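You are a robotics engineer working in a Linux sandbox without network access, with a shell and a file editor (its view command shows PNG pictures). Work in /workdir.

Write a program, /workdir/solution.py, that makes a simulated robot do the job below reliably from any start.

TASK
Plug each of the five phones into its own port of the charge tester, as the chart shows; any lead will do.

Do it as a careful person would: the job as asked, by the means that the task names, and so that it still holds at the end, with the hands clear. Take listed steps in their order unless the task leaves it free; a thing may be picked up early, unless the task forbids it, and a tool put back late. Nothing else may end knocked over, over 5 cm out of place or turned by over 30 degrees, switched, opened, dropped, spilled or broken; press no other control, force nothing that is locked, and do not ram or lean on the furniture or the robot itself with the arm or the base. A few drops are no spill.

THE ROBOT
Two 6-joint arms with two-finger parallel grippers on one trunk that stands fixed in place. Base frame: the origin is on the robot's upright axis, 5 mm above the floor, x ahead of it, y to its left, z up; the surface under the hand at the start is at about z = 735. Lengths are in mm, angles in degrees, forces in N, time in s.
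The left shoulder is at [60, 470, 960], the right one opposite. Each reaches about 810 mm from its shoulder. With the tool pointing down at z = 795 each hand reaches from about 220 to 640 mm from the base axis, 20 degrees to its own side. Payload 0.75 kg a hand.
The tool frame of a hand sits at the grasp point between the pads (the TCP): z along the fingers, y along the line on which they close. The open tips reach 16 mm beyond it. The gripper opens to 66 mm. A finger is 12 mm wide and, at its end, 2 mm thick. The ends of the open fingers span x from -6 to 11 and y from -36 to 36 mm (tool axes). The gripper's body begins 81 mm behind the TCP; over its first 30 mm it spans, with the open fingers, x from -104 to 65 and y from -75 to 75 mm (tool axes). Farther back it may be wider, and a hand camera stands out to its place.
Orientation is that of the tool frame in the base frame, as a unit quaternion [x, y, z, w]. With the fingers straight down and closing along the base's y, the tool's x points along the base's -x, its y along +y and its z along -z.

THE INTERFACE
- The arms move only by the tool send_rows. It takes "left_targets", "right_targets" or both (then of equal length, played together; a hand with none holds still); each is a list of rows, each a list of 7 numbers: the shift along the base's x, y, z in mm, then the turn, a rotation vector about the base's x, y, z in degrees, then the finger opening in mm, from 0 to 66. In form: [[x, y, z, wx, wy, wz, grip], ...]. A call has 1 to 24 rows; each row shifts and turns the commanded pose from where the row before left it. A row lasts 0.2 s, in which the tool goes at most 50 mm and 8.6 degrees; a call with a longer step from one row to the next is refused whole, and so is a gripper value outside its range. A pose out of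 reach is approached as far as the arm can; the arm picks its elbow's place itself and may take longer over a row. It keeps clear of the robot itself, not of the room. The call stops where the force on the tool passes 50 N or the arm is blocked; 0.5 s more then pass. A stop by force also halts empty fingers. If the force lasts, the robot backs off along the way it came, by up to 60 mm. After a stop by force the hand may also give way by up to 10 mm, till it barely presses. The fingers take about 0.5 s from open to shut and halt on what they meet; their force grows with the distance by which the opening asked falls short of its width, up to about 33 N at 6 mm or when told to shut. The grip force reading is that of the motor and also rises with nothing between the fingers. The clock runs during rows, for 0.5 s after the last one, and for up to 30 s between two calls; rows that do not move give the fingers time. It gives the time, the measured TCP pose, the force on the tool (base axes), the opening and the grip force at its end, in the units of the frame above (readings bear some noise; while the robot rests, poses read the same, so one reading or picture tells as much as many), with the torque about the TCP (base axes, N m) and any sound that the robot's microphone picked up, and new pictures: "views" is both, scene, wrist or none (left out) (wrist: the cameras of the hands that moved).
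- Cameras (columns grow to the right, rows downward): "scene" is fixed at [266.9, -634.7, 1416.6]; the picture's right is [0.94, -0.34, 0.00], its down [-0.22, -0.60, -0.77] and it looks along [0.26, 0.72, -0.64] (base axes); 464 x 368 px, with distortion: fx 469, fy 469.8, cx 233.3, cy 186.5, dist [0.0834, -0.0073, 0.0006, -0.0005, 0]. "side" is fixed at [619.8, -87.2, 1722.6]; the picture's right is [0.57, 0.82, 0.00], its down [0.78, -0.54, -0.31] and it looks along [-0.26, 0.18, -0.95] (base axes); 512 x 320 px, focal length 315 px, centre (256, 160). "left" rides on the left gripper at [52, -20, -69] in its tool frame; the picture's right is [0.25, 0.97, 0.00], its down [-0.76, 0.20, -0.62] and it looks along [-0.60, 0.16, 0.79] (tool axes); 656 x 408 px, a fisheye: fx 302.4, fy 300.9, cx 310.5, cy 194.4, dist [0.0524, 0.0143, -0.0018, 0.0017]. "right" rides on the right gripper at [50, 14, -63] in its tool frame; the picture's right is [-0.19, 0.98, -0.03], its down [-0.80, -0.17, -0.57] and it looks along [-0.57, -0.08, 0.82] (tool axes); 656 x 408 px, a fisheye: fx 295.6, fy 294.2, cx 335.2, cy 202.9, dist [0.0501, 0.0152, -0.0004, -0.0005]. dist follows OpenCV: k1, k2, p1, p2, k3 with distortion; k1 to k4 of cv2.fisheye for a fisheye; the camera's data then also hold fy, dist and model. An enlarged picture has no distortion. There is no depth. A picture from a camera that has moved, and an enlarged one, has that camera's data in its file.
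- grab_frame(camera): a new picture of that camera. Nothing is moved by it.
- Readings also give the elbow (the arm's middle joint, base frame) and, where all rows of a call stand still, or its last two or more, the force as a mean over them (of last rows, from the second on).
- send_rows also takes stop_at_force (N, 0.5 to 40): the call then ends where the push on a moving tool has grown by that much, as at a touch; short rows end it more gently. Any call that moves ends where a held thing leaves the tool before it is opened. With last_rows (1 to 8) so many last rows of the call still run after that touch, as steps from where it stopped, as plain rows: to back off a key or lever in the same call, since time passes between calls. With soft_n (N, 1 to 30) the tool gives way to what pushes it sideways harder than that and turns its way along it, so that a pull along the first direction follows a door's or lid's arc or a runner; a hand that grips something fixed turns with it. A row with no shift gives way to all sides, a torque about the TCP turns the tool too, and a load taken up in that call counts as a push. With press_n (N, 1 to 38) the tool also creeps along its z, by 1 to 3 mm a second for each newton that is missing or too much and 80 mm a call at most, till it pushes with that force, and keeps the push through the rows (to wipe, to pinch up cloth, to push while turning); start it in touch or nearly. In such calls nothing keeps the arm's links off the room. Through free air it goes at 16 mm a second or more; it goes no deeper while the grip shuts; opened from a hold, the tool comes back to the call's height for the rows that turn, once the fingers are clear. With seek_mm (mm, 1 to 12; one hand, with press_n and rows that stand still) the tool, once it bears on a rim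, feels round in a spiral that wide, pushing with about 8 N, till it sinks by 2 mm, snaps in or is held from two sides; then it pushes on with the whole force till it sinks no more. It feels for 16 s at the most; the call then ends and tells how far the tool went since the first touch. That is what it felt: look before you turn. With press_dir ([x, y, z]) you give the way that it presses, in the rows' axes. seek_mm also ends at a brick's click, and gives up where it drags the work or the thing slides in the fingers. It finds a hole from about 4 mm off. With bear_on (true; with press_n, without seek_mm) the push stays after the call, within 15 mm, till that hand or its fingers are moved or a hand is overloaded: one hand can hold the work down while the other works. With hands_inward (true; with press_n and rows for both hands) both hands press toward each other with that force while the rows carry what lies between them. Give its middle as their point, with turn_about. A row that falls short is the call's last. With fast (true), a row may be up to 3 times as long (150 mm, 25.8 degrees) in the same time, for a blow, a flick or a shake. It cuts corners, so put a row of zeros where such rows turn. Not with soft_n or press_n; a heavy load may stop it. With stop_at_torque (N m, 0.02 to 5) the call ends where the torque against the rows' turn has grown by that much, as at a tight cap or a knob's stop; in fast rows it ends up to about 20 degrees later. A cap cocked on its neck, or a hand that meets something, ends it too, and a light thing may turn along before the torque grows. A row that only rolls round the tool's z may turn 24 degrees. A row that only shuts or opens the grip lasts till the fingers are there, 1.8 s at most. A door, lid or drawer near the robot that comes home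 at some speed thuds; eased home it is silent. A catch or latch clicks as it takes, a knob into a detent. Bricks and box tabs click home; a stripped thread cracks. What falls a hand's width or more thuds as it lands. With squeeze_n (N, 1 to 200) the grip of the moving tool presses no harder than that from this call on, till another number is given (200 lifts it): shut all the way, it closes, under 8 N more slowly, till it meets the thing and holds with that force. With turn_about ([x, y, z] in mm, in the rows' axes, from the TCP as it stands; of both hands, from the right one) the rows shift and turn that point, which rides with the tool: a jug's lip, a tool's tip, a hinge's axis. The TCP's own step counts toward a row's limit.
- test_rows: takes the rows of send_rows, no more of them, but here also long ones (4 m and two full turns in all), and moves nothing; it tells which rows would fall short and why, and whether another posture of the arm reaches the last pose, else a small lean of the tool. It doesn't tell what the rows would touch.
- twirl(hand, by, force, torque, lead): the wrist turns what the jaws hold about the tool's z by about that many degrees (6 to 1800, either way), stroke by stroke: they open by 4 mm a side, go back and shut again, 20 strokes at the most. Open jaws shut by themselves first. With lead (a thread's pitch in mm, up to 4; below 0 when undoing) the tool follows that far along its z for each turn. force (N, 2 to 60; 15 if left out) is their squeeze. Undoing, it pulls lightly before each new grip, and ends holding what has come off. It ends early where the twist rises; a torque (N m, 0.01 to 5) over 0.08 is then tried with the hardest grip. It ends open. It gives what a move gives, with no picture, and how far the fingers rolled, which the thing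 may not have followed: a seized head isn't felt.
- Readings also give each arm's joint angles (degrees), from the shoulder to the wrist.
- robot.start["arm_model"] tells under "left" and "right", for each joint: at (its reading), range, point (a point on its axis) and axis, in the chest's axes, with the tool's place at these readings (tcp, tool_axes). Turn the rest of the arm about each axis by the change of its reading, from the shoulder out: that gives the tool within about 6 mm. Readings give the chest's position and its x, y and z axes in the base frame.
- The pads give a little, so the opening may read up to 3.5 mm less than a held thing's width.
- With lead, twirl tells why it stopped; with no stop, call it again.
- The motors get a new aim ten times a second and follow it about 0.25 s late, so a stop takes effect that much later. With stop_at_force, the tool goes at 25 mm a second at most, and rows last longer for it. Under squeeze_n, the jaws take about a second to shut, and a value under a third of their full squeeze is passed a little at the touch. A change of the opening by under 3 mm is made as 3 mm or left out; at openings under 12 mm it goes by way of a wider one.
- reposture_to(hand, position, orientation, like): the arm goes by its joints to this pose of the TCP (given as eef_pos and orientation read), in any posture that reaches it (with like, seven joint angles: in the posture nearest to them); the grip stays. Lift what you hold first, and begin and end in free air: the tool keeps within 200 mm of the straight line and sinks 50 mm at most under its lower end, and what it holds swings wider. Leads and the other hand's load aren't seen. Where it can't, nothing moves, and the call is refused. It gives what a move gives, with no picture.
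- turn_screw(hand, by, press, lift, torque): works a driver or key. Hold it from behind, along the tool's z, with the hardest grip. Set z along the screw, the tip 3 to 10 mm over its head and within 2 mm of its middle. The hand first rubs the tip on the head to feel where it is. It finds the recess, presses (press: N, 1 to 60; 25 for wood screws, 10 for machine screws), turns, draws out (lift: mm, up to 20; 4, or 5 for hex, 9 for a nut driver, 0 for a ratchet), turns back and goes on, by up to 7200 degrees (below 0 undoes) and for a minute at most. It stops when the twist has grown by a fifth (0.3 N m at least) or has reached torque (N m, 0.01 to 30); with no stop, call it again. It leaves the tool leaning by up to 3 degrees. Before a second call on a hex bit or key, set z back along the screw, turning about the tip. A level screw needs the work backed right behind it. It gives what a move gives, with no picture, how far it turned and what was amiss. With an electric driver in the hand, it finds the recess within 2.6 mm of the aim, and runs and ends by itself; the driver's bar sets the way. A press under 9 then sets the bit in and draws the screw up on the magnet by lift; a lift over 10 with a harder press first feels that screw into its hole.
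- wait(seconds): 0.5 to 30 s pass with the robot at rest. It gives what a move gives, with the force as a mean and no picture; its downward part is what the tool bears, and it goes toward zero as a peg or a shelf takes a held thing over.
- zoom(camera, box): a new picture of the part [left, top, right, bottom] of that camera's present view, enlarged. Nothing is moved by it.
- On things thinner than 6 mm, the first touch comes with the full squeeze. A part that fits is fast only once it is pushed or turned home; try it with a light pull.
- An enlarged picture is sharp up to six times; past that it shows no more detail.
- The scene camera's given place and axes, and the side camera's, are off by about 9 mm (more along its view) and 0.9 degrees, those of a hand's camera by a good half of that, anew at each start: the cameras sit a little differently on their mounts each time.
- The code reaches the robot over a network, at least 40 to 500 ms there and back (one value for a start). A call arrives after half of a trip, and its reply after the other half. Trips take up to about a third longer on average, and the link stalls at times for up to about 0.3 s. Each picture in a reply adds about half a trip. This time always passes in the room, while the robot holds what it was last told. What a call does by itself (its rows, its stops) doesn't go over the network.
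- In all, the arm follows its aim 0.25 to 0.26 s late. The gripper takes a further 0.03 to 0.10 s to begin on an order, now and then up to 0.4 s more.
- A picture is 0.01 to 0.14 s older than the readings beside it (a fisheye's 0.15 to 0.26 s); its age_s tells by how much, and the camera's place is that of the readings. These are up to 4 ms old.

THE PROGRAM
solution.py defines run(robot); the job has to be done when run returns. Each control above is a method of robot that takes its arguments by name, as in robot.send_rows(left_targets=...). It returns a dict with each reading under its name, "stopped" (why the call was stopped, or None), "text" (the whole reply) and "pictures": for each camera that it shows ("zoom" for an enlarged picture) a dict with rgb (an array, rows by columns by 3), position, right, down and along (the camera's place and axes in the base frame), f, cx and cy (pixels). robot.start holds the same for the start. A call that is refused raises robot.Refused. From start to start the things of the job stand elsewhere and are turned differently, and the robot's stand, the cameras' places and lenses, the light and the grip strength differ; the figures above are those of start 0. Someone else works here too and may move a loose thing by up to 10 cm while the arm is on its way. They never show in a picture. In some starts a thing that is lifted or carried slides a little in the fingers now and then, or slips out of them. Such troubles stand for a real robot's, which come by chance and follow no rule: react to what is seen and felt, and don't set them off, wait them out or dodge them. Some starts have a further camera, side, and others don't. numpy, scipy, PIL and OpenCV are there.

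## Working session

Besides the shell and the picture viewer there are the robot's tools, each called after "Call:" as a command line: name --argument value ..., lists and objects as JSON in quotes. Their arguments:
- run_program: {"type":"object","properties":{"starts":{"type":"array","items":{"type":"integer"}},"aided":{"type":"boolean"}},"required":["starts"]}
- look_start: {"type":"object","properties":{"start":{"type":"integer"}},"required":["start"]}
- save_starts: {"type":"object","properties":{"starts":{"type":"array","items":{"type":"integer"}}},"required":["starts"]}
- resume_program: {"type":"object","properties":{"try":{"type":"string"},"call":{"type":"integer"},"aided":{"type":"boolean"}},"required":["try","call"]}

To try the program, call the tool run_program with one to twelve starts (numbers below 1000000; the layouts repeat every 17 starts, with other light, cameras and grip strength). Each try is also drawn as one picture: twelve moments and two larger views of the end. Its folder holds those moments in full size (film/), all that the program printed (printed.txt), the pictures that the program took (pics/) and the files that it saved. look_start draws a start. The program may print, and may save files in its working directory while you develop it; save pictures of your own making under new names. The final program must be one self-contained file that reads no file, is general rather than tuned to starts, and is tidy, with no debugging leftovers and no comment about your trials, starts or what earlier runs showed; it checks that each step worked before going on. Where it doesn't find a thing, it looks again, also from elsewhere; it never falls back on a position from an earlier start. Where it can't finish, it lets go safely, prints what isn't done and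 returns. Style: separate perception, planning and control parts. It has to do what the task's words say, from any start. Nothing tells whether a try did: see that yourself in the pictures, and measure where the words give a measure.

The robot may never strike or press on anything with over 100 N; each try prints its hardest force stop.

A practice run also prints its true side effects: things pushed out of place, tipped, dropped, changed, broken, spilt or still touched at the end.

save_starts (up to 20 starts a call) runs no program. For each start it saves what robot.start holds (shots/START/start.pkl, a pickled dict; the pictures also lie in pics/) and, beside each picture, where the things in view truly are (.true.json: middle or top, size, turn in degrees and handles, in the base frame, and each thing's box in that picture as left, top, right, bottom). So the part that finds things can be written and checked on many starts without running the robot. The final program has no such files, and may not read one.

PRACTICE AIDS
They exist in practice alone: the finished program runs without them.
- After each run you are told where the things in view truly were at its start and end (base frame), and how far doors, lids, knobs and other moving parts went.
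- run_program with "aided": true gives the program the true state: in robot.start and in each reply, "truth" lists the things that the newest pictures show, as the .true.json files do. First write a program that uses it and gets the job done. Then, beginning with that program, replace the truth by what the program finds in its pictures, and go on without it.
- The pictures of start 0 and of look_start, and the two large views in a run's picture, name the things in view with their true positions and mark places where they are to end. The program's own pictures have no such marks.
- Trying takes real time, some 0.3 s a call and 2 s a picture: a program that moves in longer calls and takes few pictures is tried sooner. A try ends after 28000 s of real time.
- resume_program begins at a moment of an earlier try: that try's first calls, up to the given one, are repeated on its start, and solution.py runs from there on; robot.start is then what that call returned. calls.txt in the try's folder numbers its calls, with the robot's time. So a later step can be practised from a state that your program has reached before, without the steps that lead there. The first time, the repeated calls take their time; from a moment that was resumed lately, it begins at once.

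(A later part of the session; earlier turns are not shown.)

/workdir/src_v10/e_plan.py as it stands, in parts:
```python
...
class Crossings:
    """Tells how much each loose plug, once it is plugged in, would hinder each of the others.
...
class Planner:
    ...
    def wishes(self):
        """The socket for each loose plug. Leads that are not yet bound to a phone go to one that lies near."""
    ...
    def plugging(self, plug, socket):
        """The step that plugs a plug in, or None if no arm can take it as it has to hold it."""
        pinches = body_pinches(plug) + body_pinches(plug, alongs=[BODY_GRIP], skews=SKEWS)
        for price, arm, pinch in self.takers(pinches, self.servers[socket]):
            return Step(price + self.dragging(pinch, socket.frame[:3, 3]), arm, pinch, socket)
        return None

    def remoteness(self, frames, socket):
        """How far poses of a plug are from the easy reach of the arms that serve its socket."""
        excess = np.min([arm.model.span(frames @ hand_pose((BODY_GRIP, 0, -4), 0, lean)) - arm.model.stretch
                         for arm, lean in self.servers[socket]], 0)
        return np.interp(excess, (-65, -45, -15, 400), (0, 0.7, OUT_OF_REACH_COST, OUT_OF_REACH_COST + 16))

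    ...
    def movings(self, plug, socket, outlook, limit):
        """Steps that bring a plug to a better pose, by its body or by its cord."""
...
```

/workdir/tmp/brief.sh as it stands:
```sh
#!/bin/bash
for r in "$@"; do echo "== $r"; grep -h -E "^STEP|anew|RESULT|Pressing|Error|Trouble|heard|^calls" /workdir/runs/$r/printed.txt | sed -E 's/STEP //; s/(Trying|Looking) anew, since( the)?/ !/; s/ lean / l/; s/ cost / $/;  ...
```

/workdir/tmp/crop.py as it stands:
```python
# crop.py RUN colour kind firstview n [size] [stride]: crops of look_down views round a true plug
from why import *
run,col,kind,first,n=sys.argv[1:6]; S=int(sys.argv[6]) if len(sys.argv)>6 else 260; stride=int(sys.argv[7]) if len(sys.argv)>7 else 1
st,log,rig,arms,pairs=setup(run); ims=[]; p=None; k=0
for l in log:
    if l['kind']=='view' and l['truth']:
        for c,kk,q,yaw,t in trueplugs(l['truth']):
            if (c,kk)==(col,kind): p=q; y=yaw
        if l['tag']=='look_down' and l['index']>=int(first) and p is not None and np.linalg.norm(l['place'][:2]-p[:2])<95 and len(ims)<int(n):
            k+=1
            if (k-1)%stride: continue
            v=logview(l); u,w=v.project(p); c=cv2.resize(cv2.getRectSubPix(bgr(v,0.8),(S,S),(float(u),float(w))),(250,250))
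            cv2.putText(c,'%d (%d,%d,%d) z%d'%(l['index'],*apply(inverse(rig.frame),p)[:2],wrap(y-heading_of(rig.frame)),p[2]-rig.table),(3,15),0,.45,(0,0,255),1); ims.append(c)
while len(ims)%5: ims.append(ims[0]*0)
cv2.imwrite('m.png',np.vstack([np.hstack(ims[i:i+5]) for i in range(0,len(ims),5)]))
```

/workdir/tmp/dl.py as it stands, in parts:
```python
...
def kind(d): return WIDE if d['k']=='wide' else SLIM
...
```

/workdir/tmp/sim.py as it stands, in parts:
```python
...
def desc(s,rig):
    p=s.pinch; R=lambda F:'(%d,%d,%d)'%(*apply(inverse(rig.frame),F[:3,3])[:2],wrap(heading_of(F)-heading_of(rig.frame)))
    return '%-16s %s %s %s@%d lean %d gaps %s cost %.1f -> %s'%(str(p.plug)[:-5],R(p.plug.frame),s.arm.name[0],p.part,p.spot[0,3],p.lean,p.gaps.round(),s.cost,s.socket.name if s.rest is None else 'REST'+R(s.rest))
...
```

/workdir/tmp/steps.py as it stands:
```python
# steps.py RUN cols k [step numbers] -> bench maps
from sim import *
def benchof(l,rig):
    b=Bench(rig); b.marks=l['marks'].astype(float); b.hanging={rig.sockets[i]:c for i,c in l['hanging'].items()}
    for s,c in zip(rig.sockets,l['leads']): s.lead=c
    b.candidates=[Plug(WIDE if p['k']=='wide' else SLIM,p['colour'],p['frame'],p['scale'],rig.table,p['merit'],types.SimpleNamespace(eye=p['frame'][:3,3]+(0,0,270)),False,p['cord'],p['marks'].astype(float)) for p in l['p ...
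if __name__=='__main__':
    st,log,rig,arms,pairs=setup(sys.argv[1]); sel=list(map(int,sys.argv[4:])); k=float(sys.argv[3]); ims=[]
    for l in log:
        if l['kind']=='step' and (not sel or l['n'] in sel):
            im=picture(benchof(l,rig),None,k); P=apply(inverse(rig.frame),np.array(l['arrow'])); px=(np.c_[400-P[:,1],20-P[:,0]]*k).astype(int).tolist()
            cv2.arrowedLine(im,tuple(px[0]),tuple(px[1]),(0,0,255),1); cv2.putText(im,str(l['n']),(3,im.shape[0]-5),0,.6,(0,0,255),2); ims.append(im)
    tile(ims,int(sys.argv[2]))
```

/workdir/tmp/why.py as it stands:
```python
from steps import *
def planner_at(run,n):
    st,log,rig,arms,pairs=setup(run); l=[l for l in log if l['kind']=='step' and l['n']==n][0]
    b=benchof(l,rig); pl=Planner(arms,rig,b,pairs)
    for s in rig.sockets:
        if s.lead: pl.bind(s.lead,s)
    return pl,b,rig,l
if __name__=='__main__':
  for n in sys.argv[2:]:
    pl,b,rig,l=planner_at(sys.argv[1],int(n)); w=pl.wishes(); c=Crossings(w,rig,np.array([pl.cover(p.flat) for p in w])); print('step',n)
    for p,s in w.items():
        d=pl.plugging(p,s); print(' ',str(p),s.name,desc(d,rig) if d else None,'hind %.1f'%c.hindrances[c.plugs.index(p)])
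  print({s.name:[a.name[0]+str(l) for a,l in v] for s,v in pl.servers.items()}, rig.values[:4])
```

Call:
run_program --starts '[218,215,214,216,207,219,220,208,213,206,209,217]' --aided true

```text
start 218: the program ran to its end; ended at 1287 s after 577 calls; force stops 1, the hardest at 50 N; side effects: none; picture: runs/035_start218/film.png
truly, at the start (base frame, mm): white charging lead middle [406.0, 167.0, 751.0]; wide lead plug middle [520.0, 239.0, 753.0], turned -64.0 degrees; slim lead plug middle [538.0, 147.0, 753.0], turned -103.0 degrees; blue charging lead middle [301.0, 104.0, 751.0]; wide lead plug middle [438.0, 65.0, 753.0], turned -129.0 degrees; slim lead plug middle [403.0, 73.0, 753.0], turned -93.0 degrees; black charging lead middle [345.0, -38.0, 756.0]; wide lead plug middle [456.0, 19.0, 754.0], turned -36.0 degrees; slim lead plug middle [465.0, -35.0, 755.0], turned -111.0 degrees; teal charging lead middle [361.0, -49.0, 753.0]; wide lead plug middle [435.0, -99.0, 754.0], turned -138.0 degrees; slim lead plug middle [462.0, -173.0, 753.0], turned -138.0 degrees; purple charging lead middle [325.0, -315.0, 751.0]; wide lead plug middle [415.0, -250.0, 753.0], turned -83.0 degrees; slim lead plug middle [447.0, -252.0, 753.0], turned -65.0 degrees; cased phone middle [589.0, -216.0, 789.0], turned -96.0 degrees
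truly, at the end (base frame, mm): white charging lead middle [452.0, 101.0, 771.0]; wide lead plug middle [526.0, -43.0, 788.0], turned -96.0 degrees; slim lead plug middle [552.0, 226.0, 789.0], turned -95.0 degrees; blue charging lead middle [427.0, 77.0, 765.0]; wide lead plug middle [529.0, -13.0, 788.0], turned -97.0 degrees; slim lead plug middle [543.0, 145.0, 789.0], turned -94.0 degrees; black charging lead middle [429.0, -2.0, 766.0]; wide lead plug middle [519.0, -103.0, 789.0], turned -96.0 degrees; slim lead plug middle [535.0, 63.0, 789.0], turned -96.0 degrees; teal charging lead middle [388.0, -154.0, 766.0]; wide lead plug middle [516.0, -133.0, 788.0], turned -96.0 degrees; slim lead plug middle [506.0, -208.0, 789.0], turned -96.0 degrees; purple charging lead middle [395.0, -168.0, 769.0]; wide lead plug middle [522.0, -73.0, 788.0], turned -95.0 degrees; slim lead plug middle [498.0, -289.0, 789.0], turned -96.0 degrees; screenless phone middle [498.0, -501.0, 765.0], turned -127.0 degrees

start 215: the program ran to its end; ended at 1354 s after 607 calls; force stops 1, the hardest at 50 N; side effects: none; picture: runs/035_start215/film.png
truly, at the start (base frame, mm): white charging lead middle [443.0, 79.0, 746.0]; wide lead plug middle [536.0, 88.0, 747.0], turned -69.0 degrees; slim lead plug middle [576.0, 56.0, 747.0], turned -101.0 degrees; blue charging lead middle [359.0, 22.0, 746.0]; wide lead plug middle [459.0, -33.0, 748.0], turned -78.0 degrees; slim lead plug middle [459.0, -58.0, 746.0], turned -114.0 degrees; black charging lead middle [373.0, -105.0, 745.0]; wide lead plug middle [505.0, -112.0, 747.0], turned -103.0 degrees; slim lead plug middle [493.0, -155.0, 746.0], turned -103.0 degrees; teal charging lead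 middle [370.0, -216.0, 746.0]; wide lead plug middle [458.0, -179.0, 747.0], turned -75.0 degrees; slim lead plug middle [524.0, -247.0, 746.0], turned -106.0 degrees; purple charging lead middle [420.0, -288.0, 745.0]; wide lead plug middle [525.0, -359.0, 747.0], turned -145.0 degrees; slim lead plug middle [465.0, -405.0, 746.0], turned 172.0 degrees; cased phone middle [592.0, -422.0, 782.0], turned -102.0 degrees
truly, at the end (base frame, mm): white charging lead middle [500.0, -15.0, 764.0]; wide lead plug middle [559.0, -162.0, 782.0], turned -102.0 degrees; slim lead plug middle [617.0, 99.0, 782.0], turned -101.0 degrees; blue charging lead middle [476.0, -28.0, 761.0]; wide lead plug middle [567.0, -133.0, 783.0], turned -102.0 degrees; slim lead plug middle [601.0, 20.0, 782.0], turned -102.0 degrees; black charging lead middle [461.0, -114.0, 761.0]; wide lead plug middle [548.0, -223.0, 783.0], turned -103.0 degrees; slim lead plug middle [585.0, -57.0, 782.0], turned -101.0 degrees; teal charging lead middle [418.0, -249.0, 760.0]; wide lead plug middle [542.0, -254.0, 783.0], turned -102.0 degrees; slim lead plug middle [528.0, -328.0, 782.0], turned -102.0 degrees; purple charging lead middle [419.0, -281.0, 761.0]; wide lead plug middle [554.0, -193.0, 783.0], turned -102.0 degrees; slim lead plug middle [513.0, -406.0, 782.0], turned -102.0 degrees; cased phone middle [592.0, -422.0, 782.0], turned -102.0 degrees

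start 214: the program ran to its end; ended at 1258 s after 578 calls; force stops 0; side effects: none; picture: runs/035_start214/film.png
truly, at the start (base frame, mm): white charging lead middle [370.0, 162.0, 748.0]; wide lead plug middle [426.0, 78.0, 750.0], turned -87.0 degrees; slim lead plug middle [453.0, 63.0, 750.0], turned -169.0 degrees; blue charging lead middle [356.0, -30.0, 748.0]; wide lead plug middle [488.0, 6.0, 750.0], turned -98.0 degrees; slim lead plug middle [476.0, -42.0, 749.0], turned -66.0 degrees; black charging lead middle [285.0, -162.0, 748.0]; wide lead plug middle [396.0, -125.0, 750.0], turned -84.0 degrees; slim lead plug middle [415.0, -152.0, 750.0], turned -82.0 degrees; teal charging lead middle [304.0, -219.0, 749.0]; wide lead plug middle [437.0, -204.0, 750.0], turned -95.0 degrees; slim lead plug middle [429.0, -248.0, 749.0], turned -92.0 degrees; purple charging lead middle [317.0, -291.0, 750.0]; wide lead plug middle [431.0, -294.0, 750.0], turned -99.0 degrees; slim lead plug middle [451.0, -315.0, 749.0], turned -73.0 degrees; cased phone middle [525.0, -404.0, 785.0], turned -102.0 degrees
truly, at the end (base frame, mm): white charging lead middle [433.0, 7.0, 769.0]; wide lead plug middle [490.0, -142.0, 789.0], turned -102.0 degrees; slim lead plug middle [549.0, 117.0, 785.0], turned -100.0 degrees; blue charging lead middle [405.0, -9.0, 764.0]; wide lead plug middle [495.0, -110.0, 788.0], turned -104.0 degrees; slim lead plug middle [533.0, 38.0, 785.0], turned -101.0 degrees; black charging lead middle [392.0, -107.0, 767.0]; wide lead plug middle [476.0, -206.0, 789.0], turned -104.0 degrees; slim lead plug middle [517.0, -40.0, 785.0], turned -101.0 degrees; teal charging lead middle [364.0, -216.0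, 762.0]; wide lead plug middle [469.0, -238.0, 789.0], turned -103.0 degrees; slim lead plug middle [461.0, -309.0, 785.0], turned -102.0 degrees; purple charging lead middle [352.0, -258.0, 766.0]; wide lead plug middle [483.0, -175.0, 789.0], turned -102.0 degrees; slim lead plug middle [445.0, -388.0, 785.0], turned -102.0 degrees; cased phone middle [525.0, -404.0, 785.0], turned -102.0 degrees

start 216: the program ran to its end; ended at 5751 s after 1471 calls; force stops 1, the hardest at 52 N; side effects: none; picture: runs/035_start216/film.png
truly, at the start (base frame, mm): white charging lead middle [286.0, 121.0, 743.0]; wide lead plug middle [415.0, 152.0, 745.0], turned -76.0 degrees; slim lead plug middle [401.0, 107.0, 745.0], turned -91.0 degrees; blue charging lead middle [373.0, 14.0, 743.0]; wide lead plug middle [510.0, 45.0, 745.0], turned -64.0 degrees; slim lead plug middle [485.0, -38.0, 745.0], turned -98.0 degrees; black charging lead middle [357.0, -60.0, 743.0]; wide lead plug middle [464.0, -60.0, 745.0], turned -113.0 degrees; slim lead plug middle [498.0, -111.0, 745.0], turned -105.0 degrees; teal charging lead middle [321.0, -151.0, 743.0]; wide lead plug middle [457.0, -181.0, 745.0], turned -106.0 degrees; slim lead plug middle [412.0, -238.0, 745.0], turned -113.0 degrees; purple charging lead middle [342.0, -367.0, 743.0]; wide lead plug middle [470.0, -320.0, 745.0], turned -66.0 degrees; slim lead plug middle [466.0, -397.0, 745.0], turned -81.0 degrees; cased phone middle [591.0, -272.0, 782.0], turned -93.0 degrees
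truly, at the end (base frame, mm): white charging lead middle [442.0, 42.0, 765.0]; wide lead plug middle [516.0, -103.0, 780.0], turned -93.0 degrees; slim lead plug middle [526.0, 169.0, 782.0], turned -91.0 degrees; blue charging lead middle [417.0, -6.0, 761.0]; wide lead plug middle [518.0, -72.0, 781.0], turned -93.0 degrees; slim lead plug middle [523.0, 86.0, 782.0], turned -93.0 degrees; black charging lead middle [399.0, -68.0, 757.0]; wide lead plug middle [514.0, -164.0, 781.0], turned -94.0 degrees; slim lead plug middle [501.0, 22.0, 745.0], turned -63.0 degrees; teal charging lead middle [377.0, -208.0, 758.0]; wide lead plug middle [512.0, -195.0, 781.0], turned -91.0 degrees; slim lead plug middle [489.0, -266.0, 782.0], turned -94.0 degrees; purple charging lead middle [392.0, -236.0, 761.0]; wide lead plug middle [515.0, -134.0, 781.0], turned -92.0 degrees; slim lead plug middle [501.0, -352.0, 782.0], turned -93.0 degrees; cased phone middle [587.0, -356.0, 782.0], turned -93.0 degrees

start 207: the program ran to its end; ended at 1444 s after 562 calls; force stops 1, the hardest at 56 N; side effects: none; picture: runs/035_start207/film.png
truly, at the start (base frame, mm): white charging lead middle [407.0, 243.0, 737.0]; wide lead plug middle [507.0, 361.0, 739.0], turned -41.0 degrees; slim lead plug middle [514.0, 267.0, 738.0], turned -43.0 degrees; blue charging lead middle [363.0, 131.0, 738.0]; wide lead plug middle [497.0, 120.0, 739.0], turned -90.0 degrees; slim lead plug middle [483.0, 155.0, 738.0], turned -87.0 degrees; black charging lead middle [301.0, 28.0, 740.0]; wide lead plug middle [418.0, 72.0, 739.0], turned -96.0 degrees; slim lead plug middle [426.0, 26.0, 739.0], turned -107.0 degrees; teal charging lead middle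 [275.0, -37.0, 739.0]; wide lead plug middle [428.0, -7.0, 739.0], turned -92.0 degrees; slim lead plug middle [366.0, -117.0, 738.0], turned -73.0 degrees; purple charging lead middle [386.0, -199.0, 737.0]; wide lead plug middle [491.0, -124.0, 739.0], turned -63.0 degrees; slim lead plug middle [512.0, -199.0, 738.0], turned -127.0 degrees; cased phone middle [586.0, 230.0, 774.0], turned -90.0 degrees
truly, at the end (base frame, mm): white charging lead middle [410.0, 180.0, 760.0]; wide lead plug middle [495.0, 45.0, 780.0], turned -90.0 degrees; slim lead plug middle [506.0, 309.0, 774.0], turned -90.0 degrees; blue charging lead middle [388.0, 166.0, 754.0]; wide lead plug middle [494.0, 80.0, 779.0], turned -91.0 degrees; slim lead plug middle [505.0, 231.0, 774.0], turned -90.0 degrees; black charging lead middle [393.0, 66.0, 755.0]; wide lead plug middle [494.0, -23.0, 779.0], turned -90.0 degrees; slim lead plug middle [504.0, 151.0, 773.0], turned -90.0 degrees; teal charging lead middle [374.0, -101.0, 752.0]; wide lead plug middle [494.0, -56.0, 779.0], turned -90.0 degrees; slim lead plug middle [505.0, -126.0, 774.0], turned -90.0 degrees; purple charging lead middle [384.0, -106.0, 754.0]; wide lead plug middle [495.0, 12.0, 779.0], turned -90.0 degrees; slim lead plug middle [505.0, -204.0, 773.0], turned -91.0 degrees; screenless phone middle [495.0, -499.0, 751.0], turned -94.0 degrees

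start 219: the program ran to its end; ended at 1569 s after 624 calls; force stops 0; side effects: none; picture: runs/035_start219/film.png
truly, at the start (base frame, mm): white charging lead middle [351.0, 361.0, 732.0]; wide lead plug middle [477.0, 421.0, 735.0], turned -86.0 degrees; slim lead plug middle [475.0, 350.0, 734.0], turned -51.0 degrees; blue charging lead middle [355.0, 179.0, 734.0]; wide lead plug middle [462.0, 255.0, 736.0], turned -28.0 degrees; slim lead plug middle [438.0, 244.0, 734.0], turned 4.0 degrees; black charging lead middle [346.0, 118.0, 734.0]; wide lead plug middle [457.0, 171.0, 735.0], turned -33.0 degrees; slim lead plug middle [470.0, 139.0, 734.0], turned -64.0 degrees; teal charging lead middle [297.0, 80.0, 734.0]; wide lead plug middle [433.0, 89.0, 735.0], turned -95.0 degrees; slim lead plug middle [421.0, 53.0, 735.0], turned -92.0 degrees; purple charging lead middle [379.0, 11.0, 733.0]; wide lead plug middle [509.0, -13.0, 735.0], turned -109.0 degrees; slim lead plug middle [493.0, -55.0, 734.0], turned -109.0 degrees; cased phone middle [623.0, -12.0, 772.0], turned -87.0 degrees
truly, at the end (base frame, mm): white charging lead middle [429.0, 286.0, 754.0]; wide lead plug middle [524.0, 152.0, 774.0], turned -92.0 degrees; slim lead plug middle [514.0, 420.0, 772.0], turned -86.0 degrees; blue charging lead middle [433.0, 230.0, 748.0]; wide lead plug middle [523.0, 185.0, 774.0], turned -87.0 degrees; slim lead plug middle [519.0, 336.0, 771.0], turned -86.0 degrees; black charging lead middle [434.0, 152.0, 752.0]; wide lead plug middle [529.0, 84.0, 774.0], turned -86.0 degrees; slim lead plug middle [523.0, 252.0, 771.0], turned -86.0 degrees; teal charging lead middle [419.0, 53.0, 750.0]; wide lead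 plug middle [531.0, 51.0, 774.0], turned -87.0 degrees; slim lead plug middle [538.0, -17.0, 771.0], turned -87.0 degrees; purple charging lead middle [418.0, 2.0, 749.0]; wide lead plug middle [527.0, 118.0, 774.0], turned -87.0 degrees; slim lead plug middle [543.0, -101.0, 771.0], turned -87.0 degrees; screenless phone middle [564.0, -378.0, 746.0], turned -89.0 degrees

start 220: the program ran to its end; ended at 1288 s after 570 calls; force stops 0; side effects: none; picture: runs/035_start220/film.png
truly, at the start (base frame, mm): white charging lead middle [371.0, 176.0, 747.0]; wide lead plug middle [505.0, 226.0, 748.0], turned -61.0 degrees; slim lead plug middle [480.0, 168.0, 747.0], turned -61.0 degrees; blue charging lead middle [386.0, 114.0, 746.0]; wide lead plug middle [528.0, 119.0, 748.0], turned -97.0 degrees; slim lead plug middle [470.0, 8.0, 747.0], turned -141.0 degrees; black charging lead middle [293.0, 45.0, 745.0]; wide lead plug middle [414.0, -44.0, 748.0], turned -137.0 degrees; slim lead plug middle [344.0, -46.0, 747.0], turned -144.0 degrees; teal charging lead middle [299.0, -121.0, 745.0]; wide lead plug middle [387.0, -115.0, 748.0], turned -131.0 degrees; slim lead plug middle [441.0, -118.0, 747.0], turned -53.0 degrees; purple charging lead middle [279.0, -162.0, 747.0]; wide lead plug middle [422.0, -178.0, 748.0], turned -88.0 degrees; slim lead plug middle [356.0, -257.0, 747.0], turned -139.0 degrees; cased phone middle [609.0, 111.0, 782.0], turned -105.0 degrees
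truly, at the end (base frame, mm): white charging lead middle [434.0, 103.0, 767.0]; wide lead plug middle [481.0, -49.0, 782.0], turned -109.0 degrees; slim lead plug middle [551.0, 207.0, 782.0], turned -104.0 degrees; blue charging lead middle [407.0, 87.0, 760.0]; wide lead plug middle [488.0, -22.0, 783.0], turned -105.0 degrees; slim lead plug middle [530.0, 131.0, 782.0], turned -103.0 degrees; black charging lead middle [387.0, 2.0, 759.0]; wide lead plug middle [465.0, -108.0, 782.0], turned -106.0 degrees; slim lead plug middle [510.0, 55.0, 782.0], turned -104.0 degrees; teal charging lead middle [326.0, -149.0, 759.0]; wide lead plug middle [457.0, -138.0, 782.0], turned -102.0 degrees; slim lead plug middle [440.0, -213.0, 782.0], turned -105.0 degrees; purple charging lead middle [333.0, -157.0, 763.0]; wide lead plug middle [474.0, -80.0, 783.0], turned -105.0 degrees; slim lead plug middle [420.0, -289.0, 782.0], turned -105.0 degrees; cased phone middle [497.0, -309.0, 782.0], turned -105.0 degrees

start 208: the program ran to its end; ended at 5775 s after 1314 calls; force stops 0; side effects: none; picture: runs/035_start208/film.png
truly, at the start (base frame, mm): white charging lead middle [345.0, 207.0, 744.0]; wide lead plug middle [486.0, 211.0, 746.0], turned -81.0 degrees; slim lead plug middle [459.0, 220.0, 745.0], turned -86.0 degrees; blue charging lead middle [275.0, 96.0, 743.0]; wide lead plug middle [358.0, 156.0, 746.0], turned -86.0 degrees; slim lead plug middle [396.0, 173.0, 745.0], turned -35.0 degrees; black charging lead middle [313.0, -8.0, 747.0]; wide lead plug middle [443.0, 24.0, 746.0], turned -66.0 degrees; slim lead plug middle [428.0, 36.0, 745.0], turned -67.0 degrees; teal charging lead middle [319.0, -29.0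, 744.0]; wide lead plug middle [450.0, -10.0, 746.0], turned -90.0 degrees; slim lead plug middle [448.0, -54.0, 745.0], turned -90.0 degrees; purple charging lead middle [295.0, -135.0, 743.0]; wide lead plug middle [435.0, -107.0, 746.0], turned -76.0 degrees; slim lead plug middle [408.0, -181.0, 745.0], turned -85.0 degrees; cased phone middle [572.0, 242.0, 782.0], turned -90.0 degrees
truly, at the end (base frame, mm): white charging lead middle [398.0, 193.0, 765.0]; wide lead plug middle [485.0, 55.0, 784.0], turned -91.0 degrees; slim lead plug middle [489.0, 325.0, 782.0], turned -90.0 degrees; blue charging lead middle [374.0, 165.0, 760.0]; wide lead plug middle [484.0, 88.0, 784.0], turned -92.0 degrees; slim lead plug middle [488.0, 242.0, 782.0], turned -89.0 degrees; black charging lead middle [383.0, 88.0, 755.0]; wide lead plug middle [480.0, 15.0, 746.0], turned -149.0 degrees; slim lead plug middle [487.0, 159.0, 782.0], turned -89.0 degrees; teal charging lead middle [375.0, -27.0, 759.0]; wide lead plug middle [484.0, -41.0, 784.0], turned -92.0 degrees; slim lead plug middle [485.0, -112.0, 782.0], turned -92.0 degrees; purple charging lead middle [365.0, -94.0, 760.0]; wide lead plug middle [481.0, 21.0, 783.0], turned -82.0 degrees; slim lead plug middle [485.0, -195.0, 782.0], turned -90.0 degrees; screenless phone middle [530.0, -416.0, 759.0], turned -114.0 degrees

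start 213: the program ran to its end; ended at 1479 s after 604 calls; force stops 0; side effects: none; picture: runs/035_start213/film.png
truly, at the start (base frame, mm): white charging lead middle [294.0, 201.0, 743.0]; wide lead plug middle [389.0, 187.0, 743.0], turned -127.0 degrees; slim lead plug middle [430.0, 177.0, 744.0], turned -129.0 degrees; blue charging lead middle [373.0, 78.0, 741.0]; wide lead plug middle [510.0, 76.0, 743.0], turned -83.0 degrees; slim lead plug middle [457.0, -12.0, 743.0], turned -158.0 degrees; black charging lead middle [292.0, -30.0, 743.0]; wide lead plug middle [412.0, 52.0, 748.0], turned -28.0 degrees; slim lead plug middle [410.0, -69.0, 743.0], turned -104.0 degrees; teal charging lead middle [306.0, -117.0, 741.0]; wide lead plug middle [446.0, -73.0, 743.0], turned -62.0 degrees; slim lead plug middle [408.0, -186.0, 743.0], turned -104.0 degrees; purple charging lead middle [327.0, -289.0, 741.0]; wide lead plug middle [443.0, -215.0, 743.0], turned -57.0 degrees; slim lead plug middle [456.0, -315.0, 743.0], turned -101.0 degrees; cased phone middle [585.0, -207.0, 778.0], turned -94.0 degrees
truly, at the end (base frame, mm): white charging lead middle [437.0, 105.0, 762.0]; wide lead plug middle [515.0, -34.0, 779.0], turned -94.0 degrees; slim lead plug middle [536.0, 233.0, 778.0], turned -94.0 degrees; blue charging lead middle [418.0, 58.0, 757.0]; wide lead plug middle [517.0, -3.0, 778.0], turned -95.0 degrees; slim lead plug middle [531.0, 153.0, 778.0], turned -94.0 degrees; black charging lead middle [423.0, -21.0, 762.0]; wide lead plug middle [510.0, -96.0, 779.0], turned -95.0 degrees; slim lead plug middle [525.0, 73.0, 778.0], turned -93.0 degrees; teal charging lead middle [391.0, -124.0, 755.0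]; wide lead plug middle [508.0, -126.0, 779.0], turned -94.0 degrees; slim lead plug middle [504.0, -201.0, 778.0], turned -94.0 degrees; purple charging lead middle [395.0, -144.0, 757.0]; wide lead plug middle [512.0, -64.0, 779.0], turned -96.0 degrees; slim lead plug middle [498.0, -281.0, 778.0], turned -94.0 degrees; screenless phone middle [425.0, -573.0, 756.0], turned -85.0 degrees

start 206: the program ran to its end; ended at 1099 s after 507 calls; force stops 0; side effects: none; picture: runs/035_start206/film.png
truly, at the start (base frame, mm): white charging lead middle [311.0, 281.0, 753.0]; wide lead plug middle [469.0, 312.0, 753.0], turned -70.0 degrees; slim lead plug middle [378.0, 261.0, 753.0], turned -58.0 degrees; blue charging lead middle [337.0, 200.0, 752.0]; wide lead plug middle [462.0, 209.0, 753.0], turned -70.0 degrees; slim lead plug middle [461.0, 147.0, 753.0], turned -120.0 degrees; black charging lead middle [294.0, 34.0, 752.0]; wide lead plug middle [402.0, 110.0, 753.0], turned -66.0 degrees; slim lead plug middle [419.0, 70.0, 753.0], turned -70.0 degrees; teal charging lead middle [297.0, 43.0, 752.0]; wide lead plug middle [423.0, 1.0, 753.0], turned -114.0 degrees; slim lead plug middle [400.0, -36.0, 753.0], turned -114.0 degrees; purple charging lead middle [342.0, -71.0, 751.0]; wide lead plug middle [479.0, -90.0, 753.0], turned -110.0 degrees; slim lead plug middle [409.0, -189.0, 753.0], turned -153.0 degrees; cased phone middle [564.0, -110.0, 789.0], turned -94.0 degrees
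truly, at the end (base frame, mm): white charging lead middle [413.0, 203.0, 772.0]; wide lead plug middle [488.0, 64.0, 792.0], turned -94.0 degrees; slim lead plug middle [510.0, 331.0, 789.0], turned -93.0 degrees; blue charging lead middle [390.0, 185.0, 766.0]; wide lead plug middle [490.0, 97.0, 792.0], turned -94.0 degrees; slim lead plug middle [504.0, 250.0, 789.0], turned -93.0 degrees; black charging lead middle [407.0, 52.0, 772.0]; wide lead plug middle [483.0, -2.0, 792.0], turned -94.0 degrees; slim lead plug middle [499.0, 167.0, 789.0], turned -88.0 degrees; teal charging lead middle [355.0, -61.0, 766.0]; wide lead plug middle [481.0, -34.0, 792.0], turned -94.0 degrees; slim lead plug middle [481.0, -104.0, 789.0], turned -94.0 degrees; purple charging lead middle [364.0, -73.0, 770.0]; wide lead plug middle [486.0, 31.0, 792.0], turned -94.0 degrees; slim lead plug middle [476.0, -186.0, 789.0], turned -94.0 degrees; screenless phone middle [477.0, -421.0, 765.0], turned -113.0 degrees

start 209: the program ran to its end; ended at 1139 s after 541 calls; force stops 0; side effects: none; picture: runs/035_start209/film.png
truly, at the start (base frame, mm): white charging lead middle [390.0, 348.0, 743.0]; wide lead plug middle [508.0, 272.0, 746.0], turned -132.0 degrees; slim lead plug middle [455.0, 245.0, 745.0], turned -137.0 degrees; blue charging lead middle [295.0, 141.0, 743.0]; wide lead plug middle [423.0, 140.0, 746.0], turned -118.0 degrees; slim lead plug middle [409.0, 74.0, 745.0], turned -80.0 degrees; black charging lead middle [436.0, 99.0, 744.0]; wide lead plug middle [564.0, 181.0, 746.0], turned -74.0 degrees; slim lead plug middle [547.0, 92.0, 745.0], turned -64.0 degrees; teal charging lead middle [301.0, -56.0, 743.0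]; wide lead plug middle [394.0, -56.0, 746.0], turned -125.0 degrees; slim lead plug middle [447.0, -71.0, 745.0], turned -93.0 degrees; purple charging lead middle [328.0, -255.0, 743.0]; wide lead plug middle [453.0, -244.0, 746.0], turned -111.0 degrees; slim lead plug middle [450.0, -336.0, 745.0], turned -106.0 degrees; cased phone middle [552.0, -194.0, 781.0], turned -104.0 degrees
truly, at the end (base frame, mm): white charging lead middle [460.0, 148.0, 763.0]; wide lead plug middle [509.0, -8.0, 783.0], turned -107.0 degrees; slim lead plug middle [580.0, 248.0, 781.0], turned -104.0 degrees; blue charging lead middle [413.0, 42.0, 760.0]; wide lead plug middle [493.0, -70.0, 784.0], turned -106.0 degrees; slim lead plug middle [541.0, 93.0, 781.0], turned -104.0 degrees; black charging lead middle [433.0, 126.0, 760.0]; wide lead plug middle [516.0, 23.0, 784.0], turned -105.0 degrees; slim lead plug middle [560.0, 171.0, 781.0], turned -104.0 degrees; teal charging lead middle [355.0, -121.0, 758.0]; wide lead plug middle [486.0, -102.0, 783.0], turned -104.0 degrees; slim lead plug middle [474.0, -174.0, 780.0], turned -104.0 degrees; purple charging lead middle [364.0, -119.0, 761.0]; wide lead plug middle [501.0, -40.0, 783.0], turned -105.0 degrees; slim lead plug middle [454.0, -250.0, 780.0], turned -106.0 degrees; screenless phone middle [374.0, -507.0, 758.0], turned -104.0 degrees

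start 217: the program ran to its end; ended at 1222 s after 560 calls; force stops 0; side effects: none; picture: runs/035_start217/film.png
truly, at the start (base frame, mm): white charging lead middle [403.0, 282.0, 747.0]; wide lead plug middle [407.0, 403.0, 745.0], turned -20.0 degrees; slim lead plug middle [477.0, 402.0, 744.0], turned -39.0 degrees; blue charging lead middle [342.0, 207.0, 745.0]; wide lead plug middle [446.0, 291.0, 745.0], turned -63.0 degrees; slim lead plug middle [463.0, 251.0, 744.0], turned -64.0 degrees; black charging lead middle [317.0, 233.0, 744.0]; wide lead plug middle [449.0, 192.0, 746.0], turned -107.0 degrees; slim lead plug middle [414.0, 158.0, 745.0], turned -115.0 degrees; teal charging lead middle [309.0, 112.0, 744.0]; wide lead plug middle [451.0, 115.0, 745.0], turned -90.0 degrees; slim lead plug middle [419.0, 73.0, 744.0], turned -86.0 degrees; purple charging lead middle [374.0, -83.0, 743.0]; wide lead plug middle [509.0, -50.0, 745.0], turned -71.0 degrees; slim lead plug middle [493.0, -84.0, 744.0], turned -77.0 degrees; cased phone middle [598.0, -29.0, 780.0], turned -86.0 degrees
truly, at the end (base frame, mm): white charging lead middle [408.0, 264.0, 766.0]; wide lead plug middle [497.0, 136.0, 785.0], turned -86.0 degrees; slim lead plug middle [490.0, 400.0, 780.0], turned -86.0 degrees; blue charging lead middle [383.0, 239.0, 760.0]; wide lead plug middle [495.0, 169.0, 785.0], turned -87.0 degrees; slim lead plug middle [495.0, 321.0, 780.0], turned -86.0 degrees; black charging lead middle [392.0, 153.0, 761.0]; wide lead plug middle [502.0, 69.0, 785.0], turned -87.0 degrees; slim lead plug middle [500.0, 242.0, 780.0], turned -86.0 degrees; teal charging lead middle [385.0, -18.0, 760.0]; wide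 lead plug middle [504.0, 35.0, 785.0], turned -86.0 degrees; slim lead plug middle [518.0, -34.0, 779.0], turned -87.0 degrees; purple charging lead middle [396.0, -16.0, 759.0]; wide lead plug middle [500.0, 102.0, 785.0], turned -86.0 degrees; slim lead plug middle [523.0, -113.0, 780.0], turned -87.0 degrees; silicone pad middle [503.0, -487.0, 756.0], turned -110.0 degrees
```

```bash
cd /workdir; grep -h RESULT runs/035_*/printed.txt | cut -c1-50 | paste -sd' '; W=90 tmp/brief.sh 035_start216 | head -60
```

```text
RESULT empty [] steps 17 sweeps 1 [('blue', 'blue' RESULT empty [] steps 20 sweeps 1 [('blue', 'blue' RESULT empty ['port 4'] steps 46 sweeps 20 [('blue RESULT empty [] steps 19 sweeps 1 [('black', 'blac RESULT empty [] steps 21 sweeps 1 [('blue', 'blue' RESULT empty [] steps 18 sweeps 1 [('blue', 'blue' RESULT empty [] steps 19 sweeps 1 [('blue', 'blue' RESULT empty ['the phone for port 4'] steps 41 swe RESULT empty [] steps 17 sweeps 1 [('blue', 'blue' RESULT empty [] steps 18 sweeps 1 [('blue', 'blue' RESULT empty [] steps 22 sweeps 2 [('blue', 'blue' RESULT empty [] steps 20 sweeps 2 [('blue', 'blue'
== 035_start216
0 v46 green-s.61 (-108,-110,-20) r b l28 $0.6>ph5
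1 v52 white-w.70 (-125,280,17) l b l22 $4.6>(-134,320,24)
2 v56 white-s.63 (-134,234,1) l b l28 $0.5>ph2
3 v62 purple-w.72 (-48,-188,26) r b l22 $4.2>(-78,-183,18)
4 v66 purple-s.68 (-52,-265,5) r b l16 $0.9>ph3
5 v72 green-w.74 (-35,-39,5) r b l28 $5.8>p5
6 v78 blue-w.79 (-25,178,28) l cord@-35 l25 $5.5>(-56,162,21)
7 v80 blue-s.68 (-46,94,-8) l b l34 [16. 12.] $2.6>ph1
8 v86 blue-w.77 (-28,157,-10) l body@-7 l42 $6.8>(-134,-27,-77)
9 v90 black-s.59 (-32,23,-11) r b l45 $2.2>ph4
10 v96 purple-w.71 (-44,-165,7) r b l28 $2.0>p3
11 v102 black-w.64 (-42,71,-36) l b l42 $6.5>(-148,-15,-83)
12 v105 blue-w.75 (-130,29,-63) r body@0 l22 [16.  6.] $3.1>p1
13 v113 white-w.68 (-98,384,26) l b l34 [10. 16.] $8.2>(-162,20,-82)
14 v116 white-w.65 (-167,42,-95) r b l28 $2.4>p2
15 v123 black-w.46 (-36,-10,-68) r cord@-116 l0 [ 3. 16.] $49.6>(-49,-15,-68)
 ! fingers closed to 0.0 mm on the black wide plug.
16 v130 black-w.42! (-41,-1,-44) r cord@-145 l12 [12. 16.] $24.8>(-80,28,-44)
 P ph 4 home.
 ! fingers closed to 0.0 mm on the black slim plug.
17 v137 black-s.41 (-43,126,1) l b l34 $3.2>ph4
 ! black slim plug lies otherwise than it seemed to.
18 v141 black-s.64 (-53,134,0) l body@0 l40 $5.0>ph4
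 ! black slim plug does not go into ph 4.
   [call 683] ['heard: pop']
 P ph 4 home.
 ! fingers closed to 0.0 mm on the black slim plug.
 P ph 1 home.
 ! fingers closed to 0.0 mm on the blue slim plug.
 P ph 1 home.
 P ph 1 home.
22 v182 black-s.65 (-38,180,17) l b l45 $3.8>ph4
 ! black slim plug is not where it seemed to be.
23 v186 black-s.49 (-38,180,17) l b l28 [16.  3.] $10.2>ph4
 ! black slim plug is not where it seemed to be.
24 v191 black-w.60 (-75,46,-50) r b l10 [16. 15.] $26.9>(-78,20,-54)
 P port 1 home.
25 v199 black-w.68 (-82,19,-55) r b l28 $13.2>p4
26 v219 black-s.39 (-19,189,28) r b l45 $3.3>ph4
 ! a finger did not get down beside the black slim plug.
27 v231 black-s.40! (-101,-459,88) r b l40 [16.  1.] $15.6>ph4
 ! black slim plug is not where it seemed to be.
28 v237 black-s.41! (-100,-427,87) r b l40 [16.  2.] $15.8>ph4
 ! black slim plug is not where it seemed to be.
29 v242 black-s.50! (-99,-425,87) r cord@-98 l12 [ 3. 12.] $15.5>(-135,-436,87)
 ! right  3 (right hand): the force on the tool passed its limit at 52 N (the readings are
30 v245 black-s.33! (-4,-497,-34) r body@0 l45 [16.  7.] $10.3>ph4
 ! black slim plug is not where it seemed to be.
31 v256 black-s.36! (-4,-477,41) r body@0 l40 [ 7. 16.] $9.8>ph4
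 ! black slim plug is not where it seemed to be.
32 v263 black-s.28 (-31,156,30) l b l34 $8.7>ph4 SKEW-15
 ! black slim plug is not where it seemed to be.
33 v268 black-s.31! (-54,-543,-3) r cord@-50 l0 [16.  9.] $21.6>(-51,-559,-3)
 ! a finger did not get down beside the black slim plug.
34 v269 black-s.36! (-55,-545,-5) r body@-7 l45 [16.  1.] $20.1>ph4
 ! black slim plug lies otherwise than it seemed to.
35 v271 black-s.54! (-61,-544,-6) r body@-7 l40 [15.  2.] $11.0>ph4
 ! fingers closed to 0.0 mm on the black slim plug.
36 v285 black-s.44! (-105,-656,88) r cord@-49 l25 $7.2>(-68,-645,79)
```

```bash
cd /workdir && W=90 tmp/brief.sh 035_start208 | head -45
```

```text
== 035_start208
0 v41 purple-s.66 (-84,-205,5) r b l28 $0.2>ph3
1 v49 black-s.51 (-66,13,24) l b l28 [16.  4.] $4.7>ph4
 ! a finger did not get down beside the black slim plug.
2 v54 black-s.65 (-67,14,21) l cord@-35 l12 [16. 15.] $5.9>(-92,19,26)
3 v55 black-s.63 (-96,22,26) l b l22 $2.6>ph4
4 v69 purple-w.66 (-57,-130,7) r b l22 $4.9>(-50,-183,-11)
5 v73 green-s.72 (-56,-72,-24) r b l28 $2.8>ph5
6 v80 white-s.63 (-36,197,4) l body@-7 l22 [16.  5.] $5.5>ph2
7 v87 green-w.56 (-15,-56,-56) l b l45 $6.9>p5 SKEW26
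8 v99 purple-w.65 (-46,-185,-12) r b l34 $10.4>p3
9 v104 blue-w.71 (-137,133,5) l b l28 [16. 11.] $12.8>p1
10 v109 blue-s.61 (-97,150,73) l b l22 $12.7>(-77,176,59)
 ! left  7 (left hand): the held thing left the tool; 
11 v114 white-w.66 (-34,195,-34) l b l10 $4.8>(-50,260,-15)
12 v125 blue-s.60 (-77,185,74) l b l28 $1.1>ph1
13 v130 white-w.61 (-32,252,-24) l body@-7 l16 $2.1>p2
14 v144 black-w.34! (2,-423,61) r cord@-55 l12 $14.0>(-24,-421,68)
 ! a finger did not get down beside the black wide plug.
15 v145 black-w.39! (26,-381,60) r b l28 [16.  3.] $13.0>p4
 ! black wide plug lies otherwise than it seemed to.
16 v148 black-w.45! (22,-389,59) r cord@-72 l0 [ 5. 12.] $13.6>(-10,-382,65)
 ! a finger did not get down beside the black wide plug.
17 v150 black-w.44! (24,-384,56) r cord@-88 l25 $10.7>(3,-378,56)
 ! a finger did not get down beside the black wide plug.
18 v152 black-w.43! (26,-381,60) r cord@-131 l38 $12.9>(7,-376,60)
 ! a finger did not get down beside the black wide plug.
19 v153 black-w.44! (68,-376,-32) r b l16 [16. -1.] $16.8>p4
 ! black wide plug lies otherwise than it seemed to.
20 v155 black-w.45! (67,-376,-22) r b l22 [16.  1.] $11.8>p4
 ! black wide plug is not where it seemed to be.
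21 v157 black-w.43! (78,-381,-30) r cord@-36 l0 [ 9. 16.] $18.1>(79,-351,-23)
 ! a finger did not get down beside the black wide plug.
22 v158 black-w.41! (68,-375,-20) r body@0 l22 [16.  1.] $16.0>p4
 ! black wide plug is not where it seemed to be.
23 v160 black-w.42! (80,-382,-27) r body@0 l16 [16. -0.] $17.7>p4
 ! black wide plug is not where it seemed to be.
24 v169 black-w.34! (68,-375,-21) r body@0 l28 [16.  1.] $20.1>p4
 ! black wide plug is not where it seemed to be.
25 v171 black-w.35! (91,-418,22) r body@0 l34 [-6. 14.] $14.1>p4
 ! black wide plug is not where it seemed to be.
26 v176 black-w.36! (-182,-150,-28) l cord@-48 l12 $11.4>(-183,-124,-43)
27 v185 black-w.41! (-172,-74,-29) l cord@-36 l25 $19.6>(-167,-101,-27)
28 v187 black-w.32! (68,-374,-20) r b l22 [16.  2.] $26.1>p4
 ! black wide plug is not where it seemed to be.
```

```bash
cd /workdir/tmp && python3 steps.py 035_start216 2 0.75 8 10 11 12 13 14 15 16 && cp m.png m1.png; python3 crop.py 035_start208 black wide 56 10 300 1;  grep -E "^  top|^STEP" ../runs/035_start208/printed.txt | sed -n 14,70p | grep -E "bla-w|STEP" | sed -E 's/^(STEP [0-9]+) c[0-9]+ (v[0-9]+ \w+ \w+).*/\1/; s/ (pur|gre|whi|blu|yel|ora|red|pin)-[sw]!?:[0-9.]+//g; s/  top//; s/bla-w//g' | paste -sd' ' | fold -w 200
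```

```text
 51 bla-s:0.65 :0.60 STEP 2  54 :0.64 bla-s:0.63 STEP 3  60 :0.38  62 !:0.34  63 :0.51 !:0.38 !:0.42 !:0.30 STEP 4  72 :0.42 STEP 5  78 :0.45 STEP 6  85 :0.44  86 :0.39 STEP 7  94 :0.34  98 :0.28 STEP
 8  103 !:0.32 STEP 9  108 !:0.29 STEP 10  111 !:0.28 STEP 11  119 !:0.34  120 !:0.35  121 !:0.43 !:0.39 STEP 12 STEP 13  134 !:0.31
```

View /workdir/tmp/m1.png

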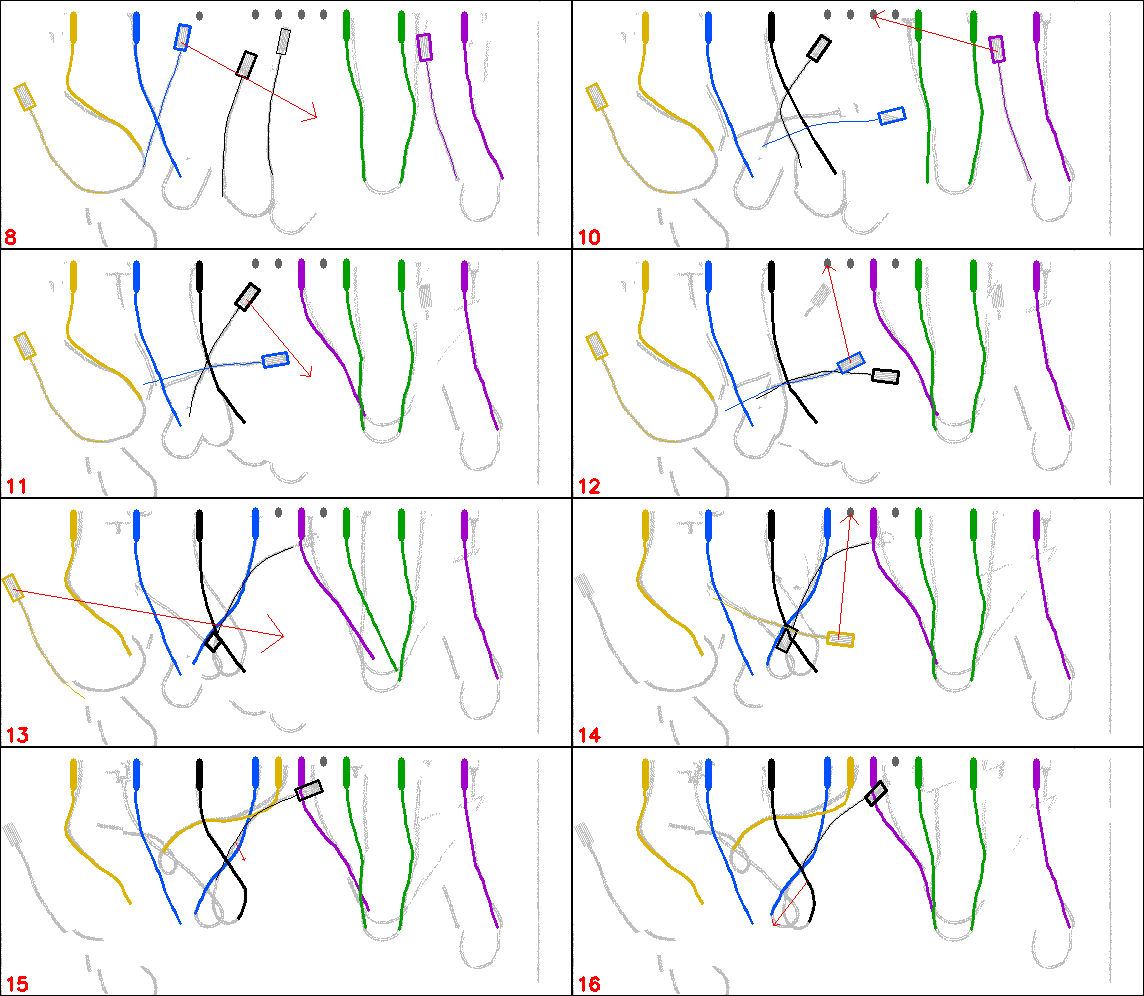

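View /workdir/tmp/m.png

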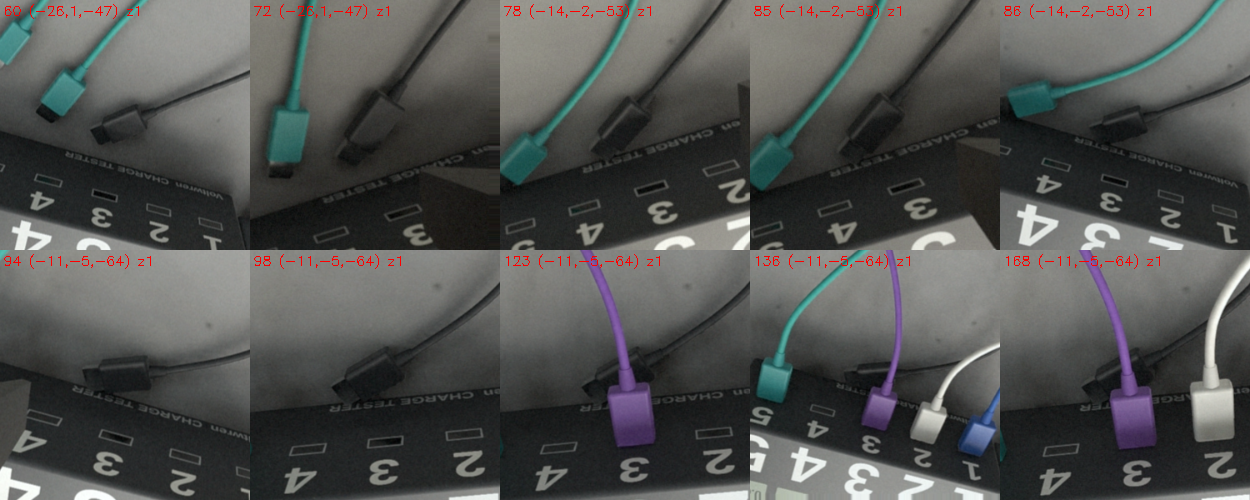

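```bash
cd /workdir/tmp && cat > t104.py <<'E'
# t104.py RUN colour kind steps: options for one plug
from why import *
run,col,k=sys.argv[1:4]
for n in map(int,sys.argv[4:]):
    pl,b,rig,l=planner_at(run,n); w=pl.wishes(); c=Crossings(w,rig,pl.cover); print('step',n,end=': '); D=[pl.plugging(p,s) for p,s in w.items()]
    for (p,s),d in zip(w.items(),D): print(p.colour[:3]+p.kind.name[0],'%.2f'%p.merit,'$%.0f'%d.cost if d else None,'h%.0f'%c.hindrances[c.plugs.index(p)],end=' | ')
    print(); prices=np.array([d.cost if d else np.inf for d in D])
    for p,s in w.items():
        if (p.colour,p.kind.name)==(col,k):
            for st in pl.movings(p,s,functools.partial(c.outlook,prices,pl.remoteness(p.flat,s)),np.inf): print('     ',desc(st,rig))
print({s.name:''.join(a.name[0]+str(l) for a,l in v) for s,v in pl.servers.items() if 'port' in s.name})
E
python3 t104.py 035_start208 black wide 3 4 5 6 7 8; python3 steps.py 035_start208 2 0.7 3 5 7 8
```

```text
step 3: blaw 0.64 $0 h24 | blas 0.63 $0 h3 | bluw 0.79 $0 h14 | blus 0.72 $0 h22 | grew 0.66 $0 h23 | gres 0.70 $0 h12 | purw 0.66 $0 h26 | whis 0.62 $2 h5 | whiw 0.60 $6 h24 | 
      black wide       (-72,-7,17) r body@-3 lean 22 gaps [16. 15.] cost 5.6 -> REST(-78,-99,-19)
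step 4: blaw 0.51 $0 h16 | bluw 0.73 $0 h14 | blus 0.59 $0 h23 | gres 0.71 $0 h11 | grew 0.67 $0 h21 | purw 0.66 $0 h25 | whis 0.62 $2 h5 | whiw 0.60 $6 h31 | 
      black wide       (-29,1,-46) l body@-3 lean 22 gaps [16. 16.] cost 9.7 -> REST(-105,-99,-82)
step 5: blaw 0.42 $0 h24 | bluw 0.73 $1 h14 | blus 0.59 $0 h23 | gres 0.72 $0 h3 | grew 0.70 $0 h21 | purw 0.75 $0 h26 | whis 0.62 $2 h5 | whiw 0.60 $6 h31 | 
      black wide       (-29,0,-47) l body@-3 lean 34 gaps [16. 16.] cost 9.1 -> REST(-134,-123,-90)
step 6: blaw 0.45 $3 h18 | blus 0.73 $0 h24 | bluw 0.73 $0 h14 | grew 0.60 None h4 | purw 0.75 $0 h16 | whiw 0.61 $6 h30 | whis 0.63 $1 h5 | 
      black wide       (-16,-2,-51) l cord@-36 lean 12 gaps [16. 16.] cost 10.6 -> REST(-34,2,-53)
      black wide       (-16,-2,-51) l cord@-67 lean 12 gaps [16. 16.] cost 10.5 -> REST(-59,-25,-59)
step 7: blaw 0.39 $3 h17 | blus 0.76 $0 h20 | bluw 0.73 $0 h14 | grew 0.56 $3 h4 | purw 0.75 $0 h16 | whiw 0.74 $0 h30 | 
      black wide       (-16,-2,-50) l cord@-36 lean 12 gaps [16. 16.] cost 12.0 -> REST(-34,3,-52)
step 8: blaw 0.28 None h7 | blus 0.76 $0 h18 | bluw 0.69 $0 h15 | purw 0.65 $0 h10 | whiw 0.67 $0 h29 | 
      black wide       (-13,-4,-63) l cord@-52 lean 12 gaps [16. 16.] cost 12.3 -> REST(-63,-21,-79)
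{'port 1': 'l28l22l34l16l40l45l10', 'port 2': 'l28l22l34l16l40l45l10', 'port 3': 'l28l22l34l16l40l45l10r28r34r40r45', 'port 4': 'l28l22l34l40l45r28r22r34r16r40r45', 'port 5': 'l40l45r28r22r34r16r40r45r10'}
```

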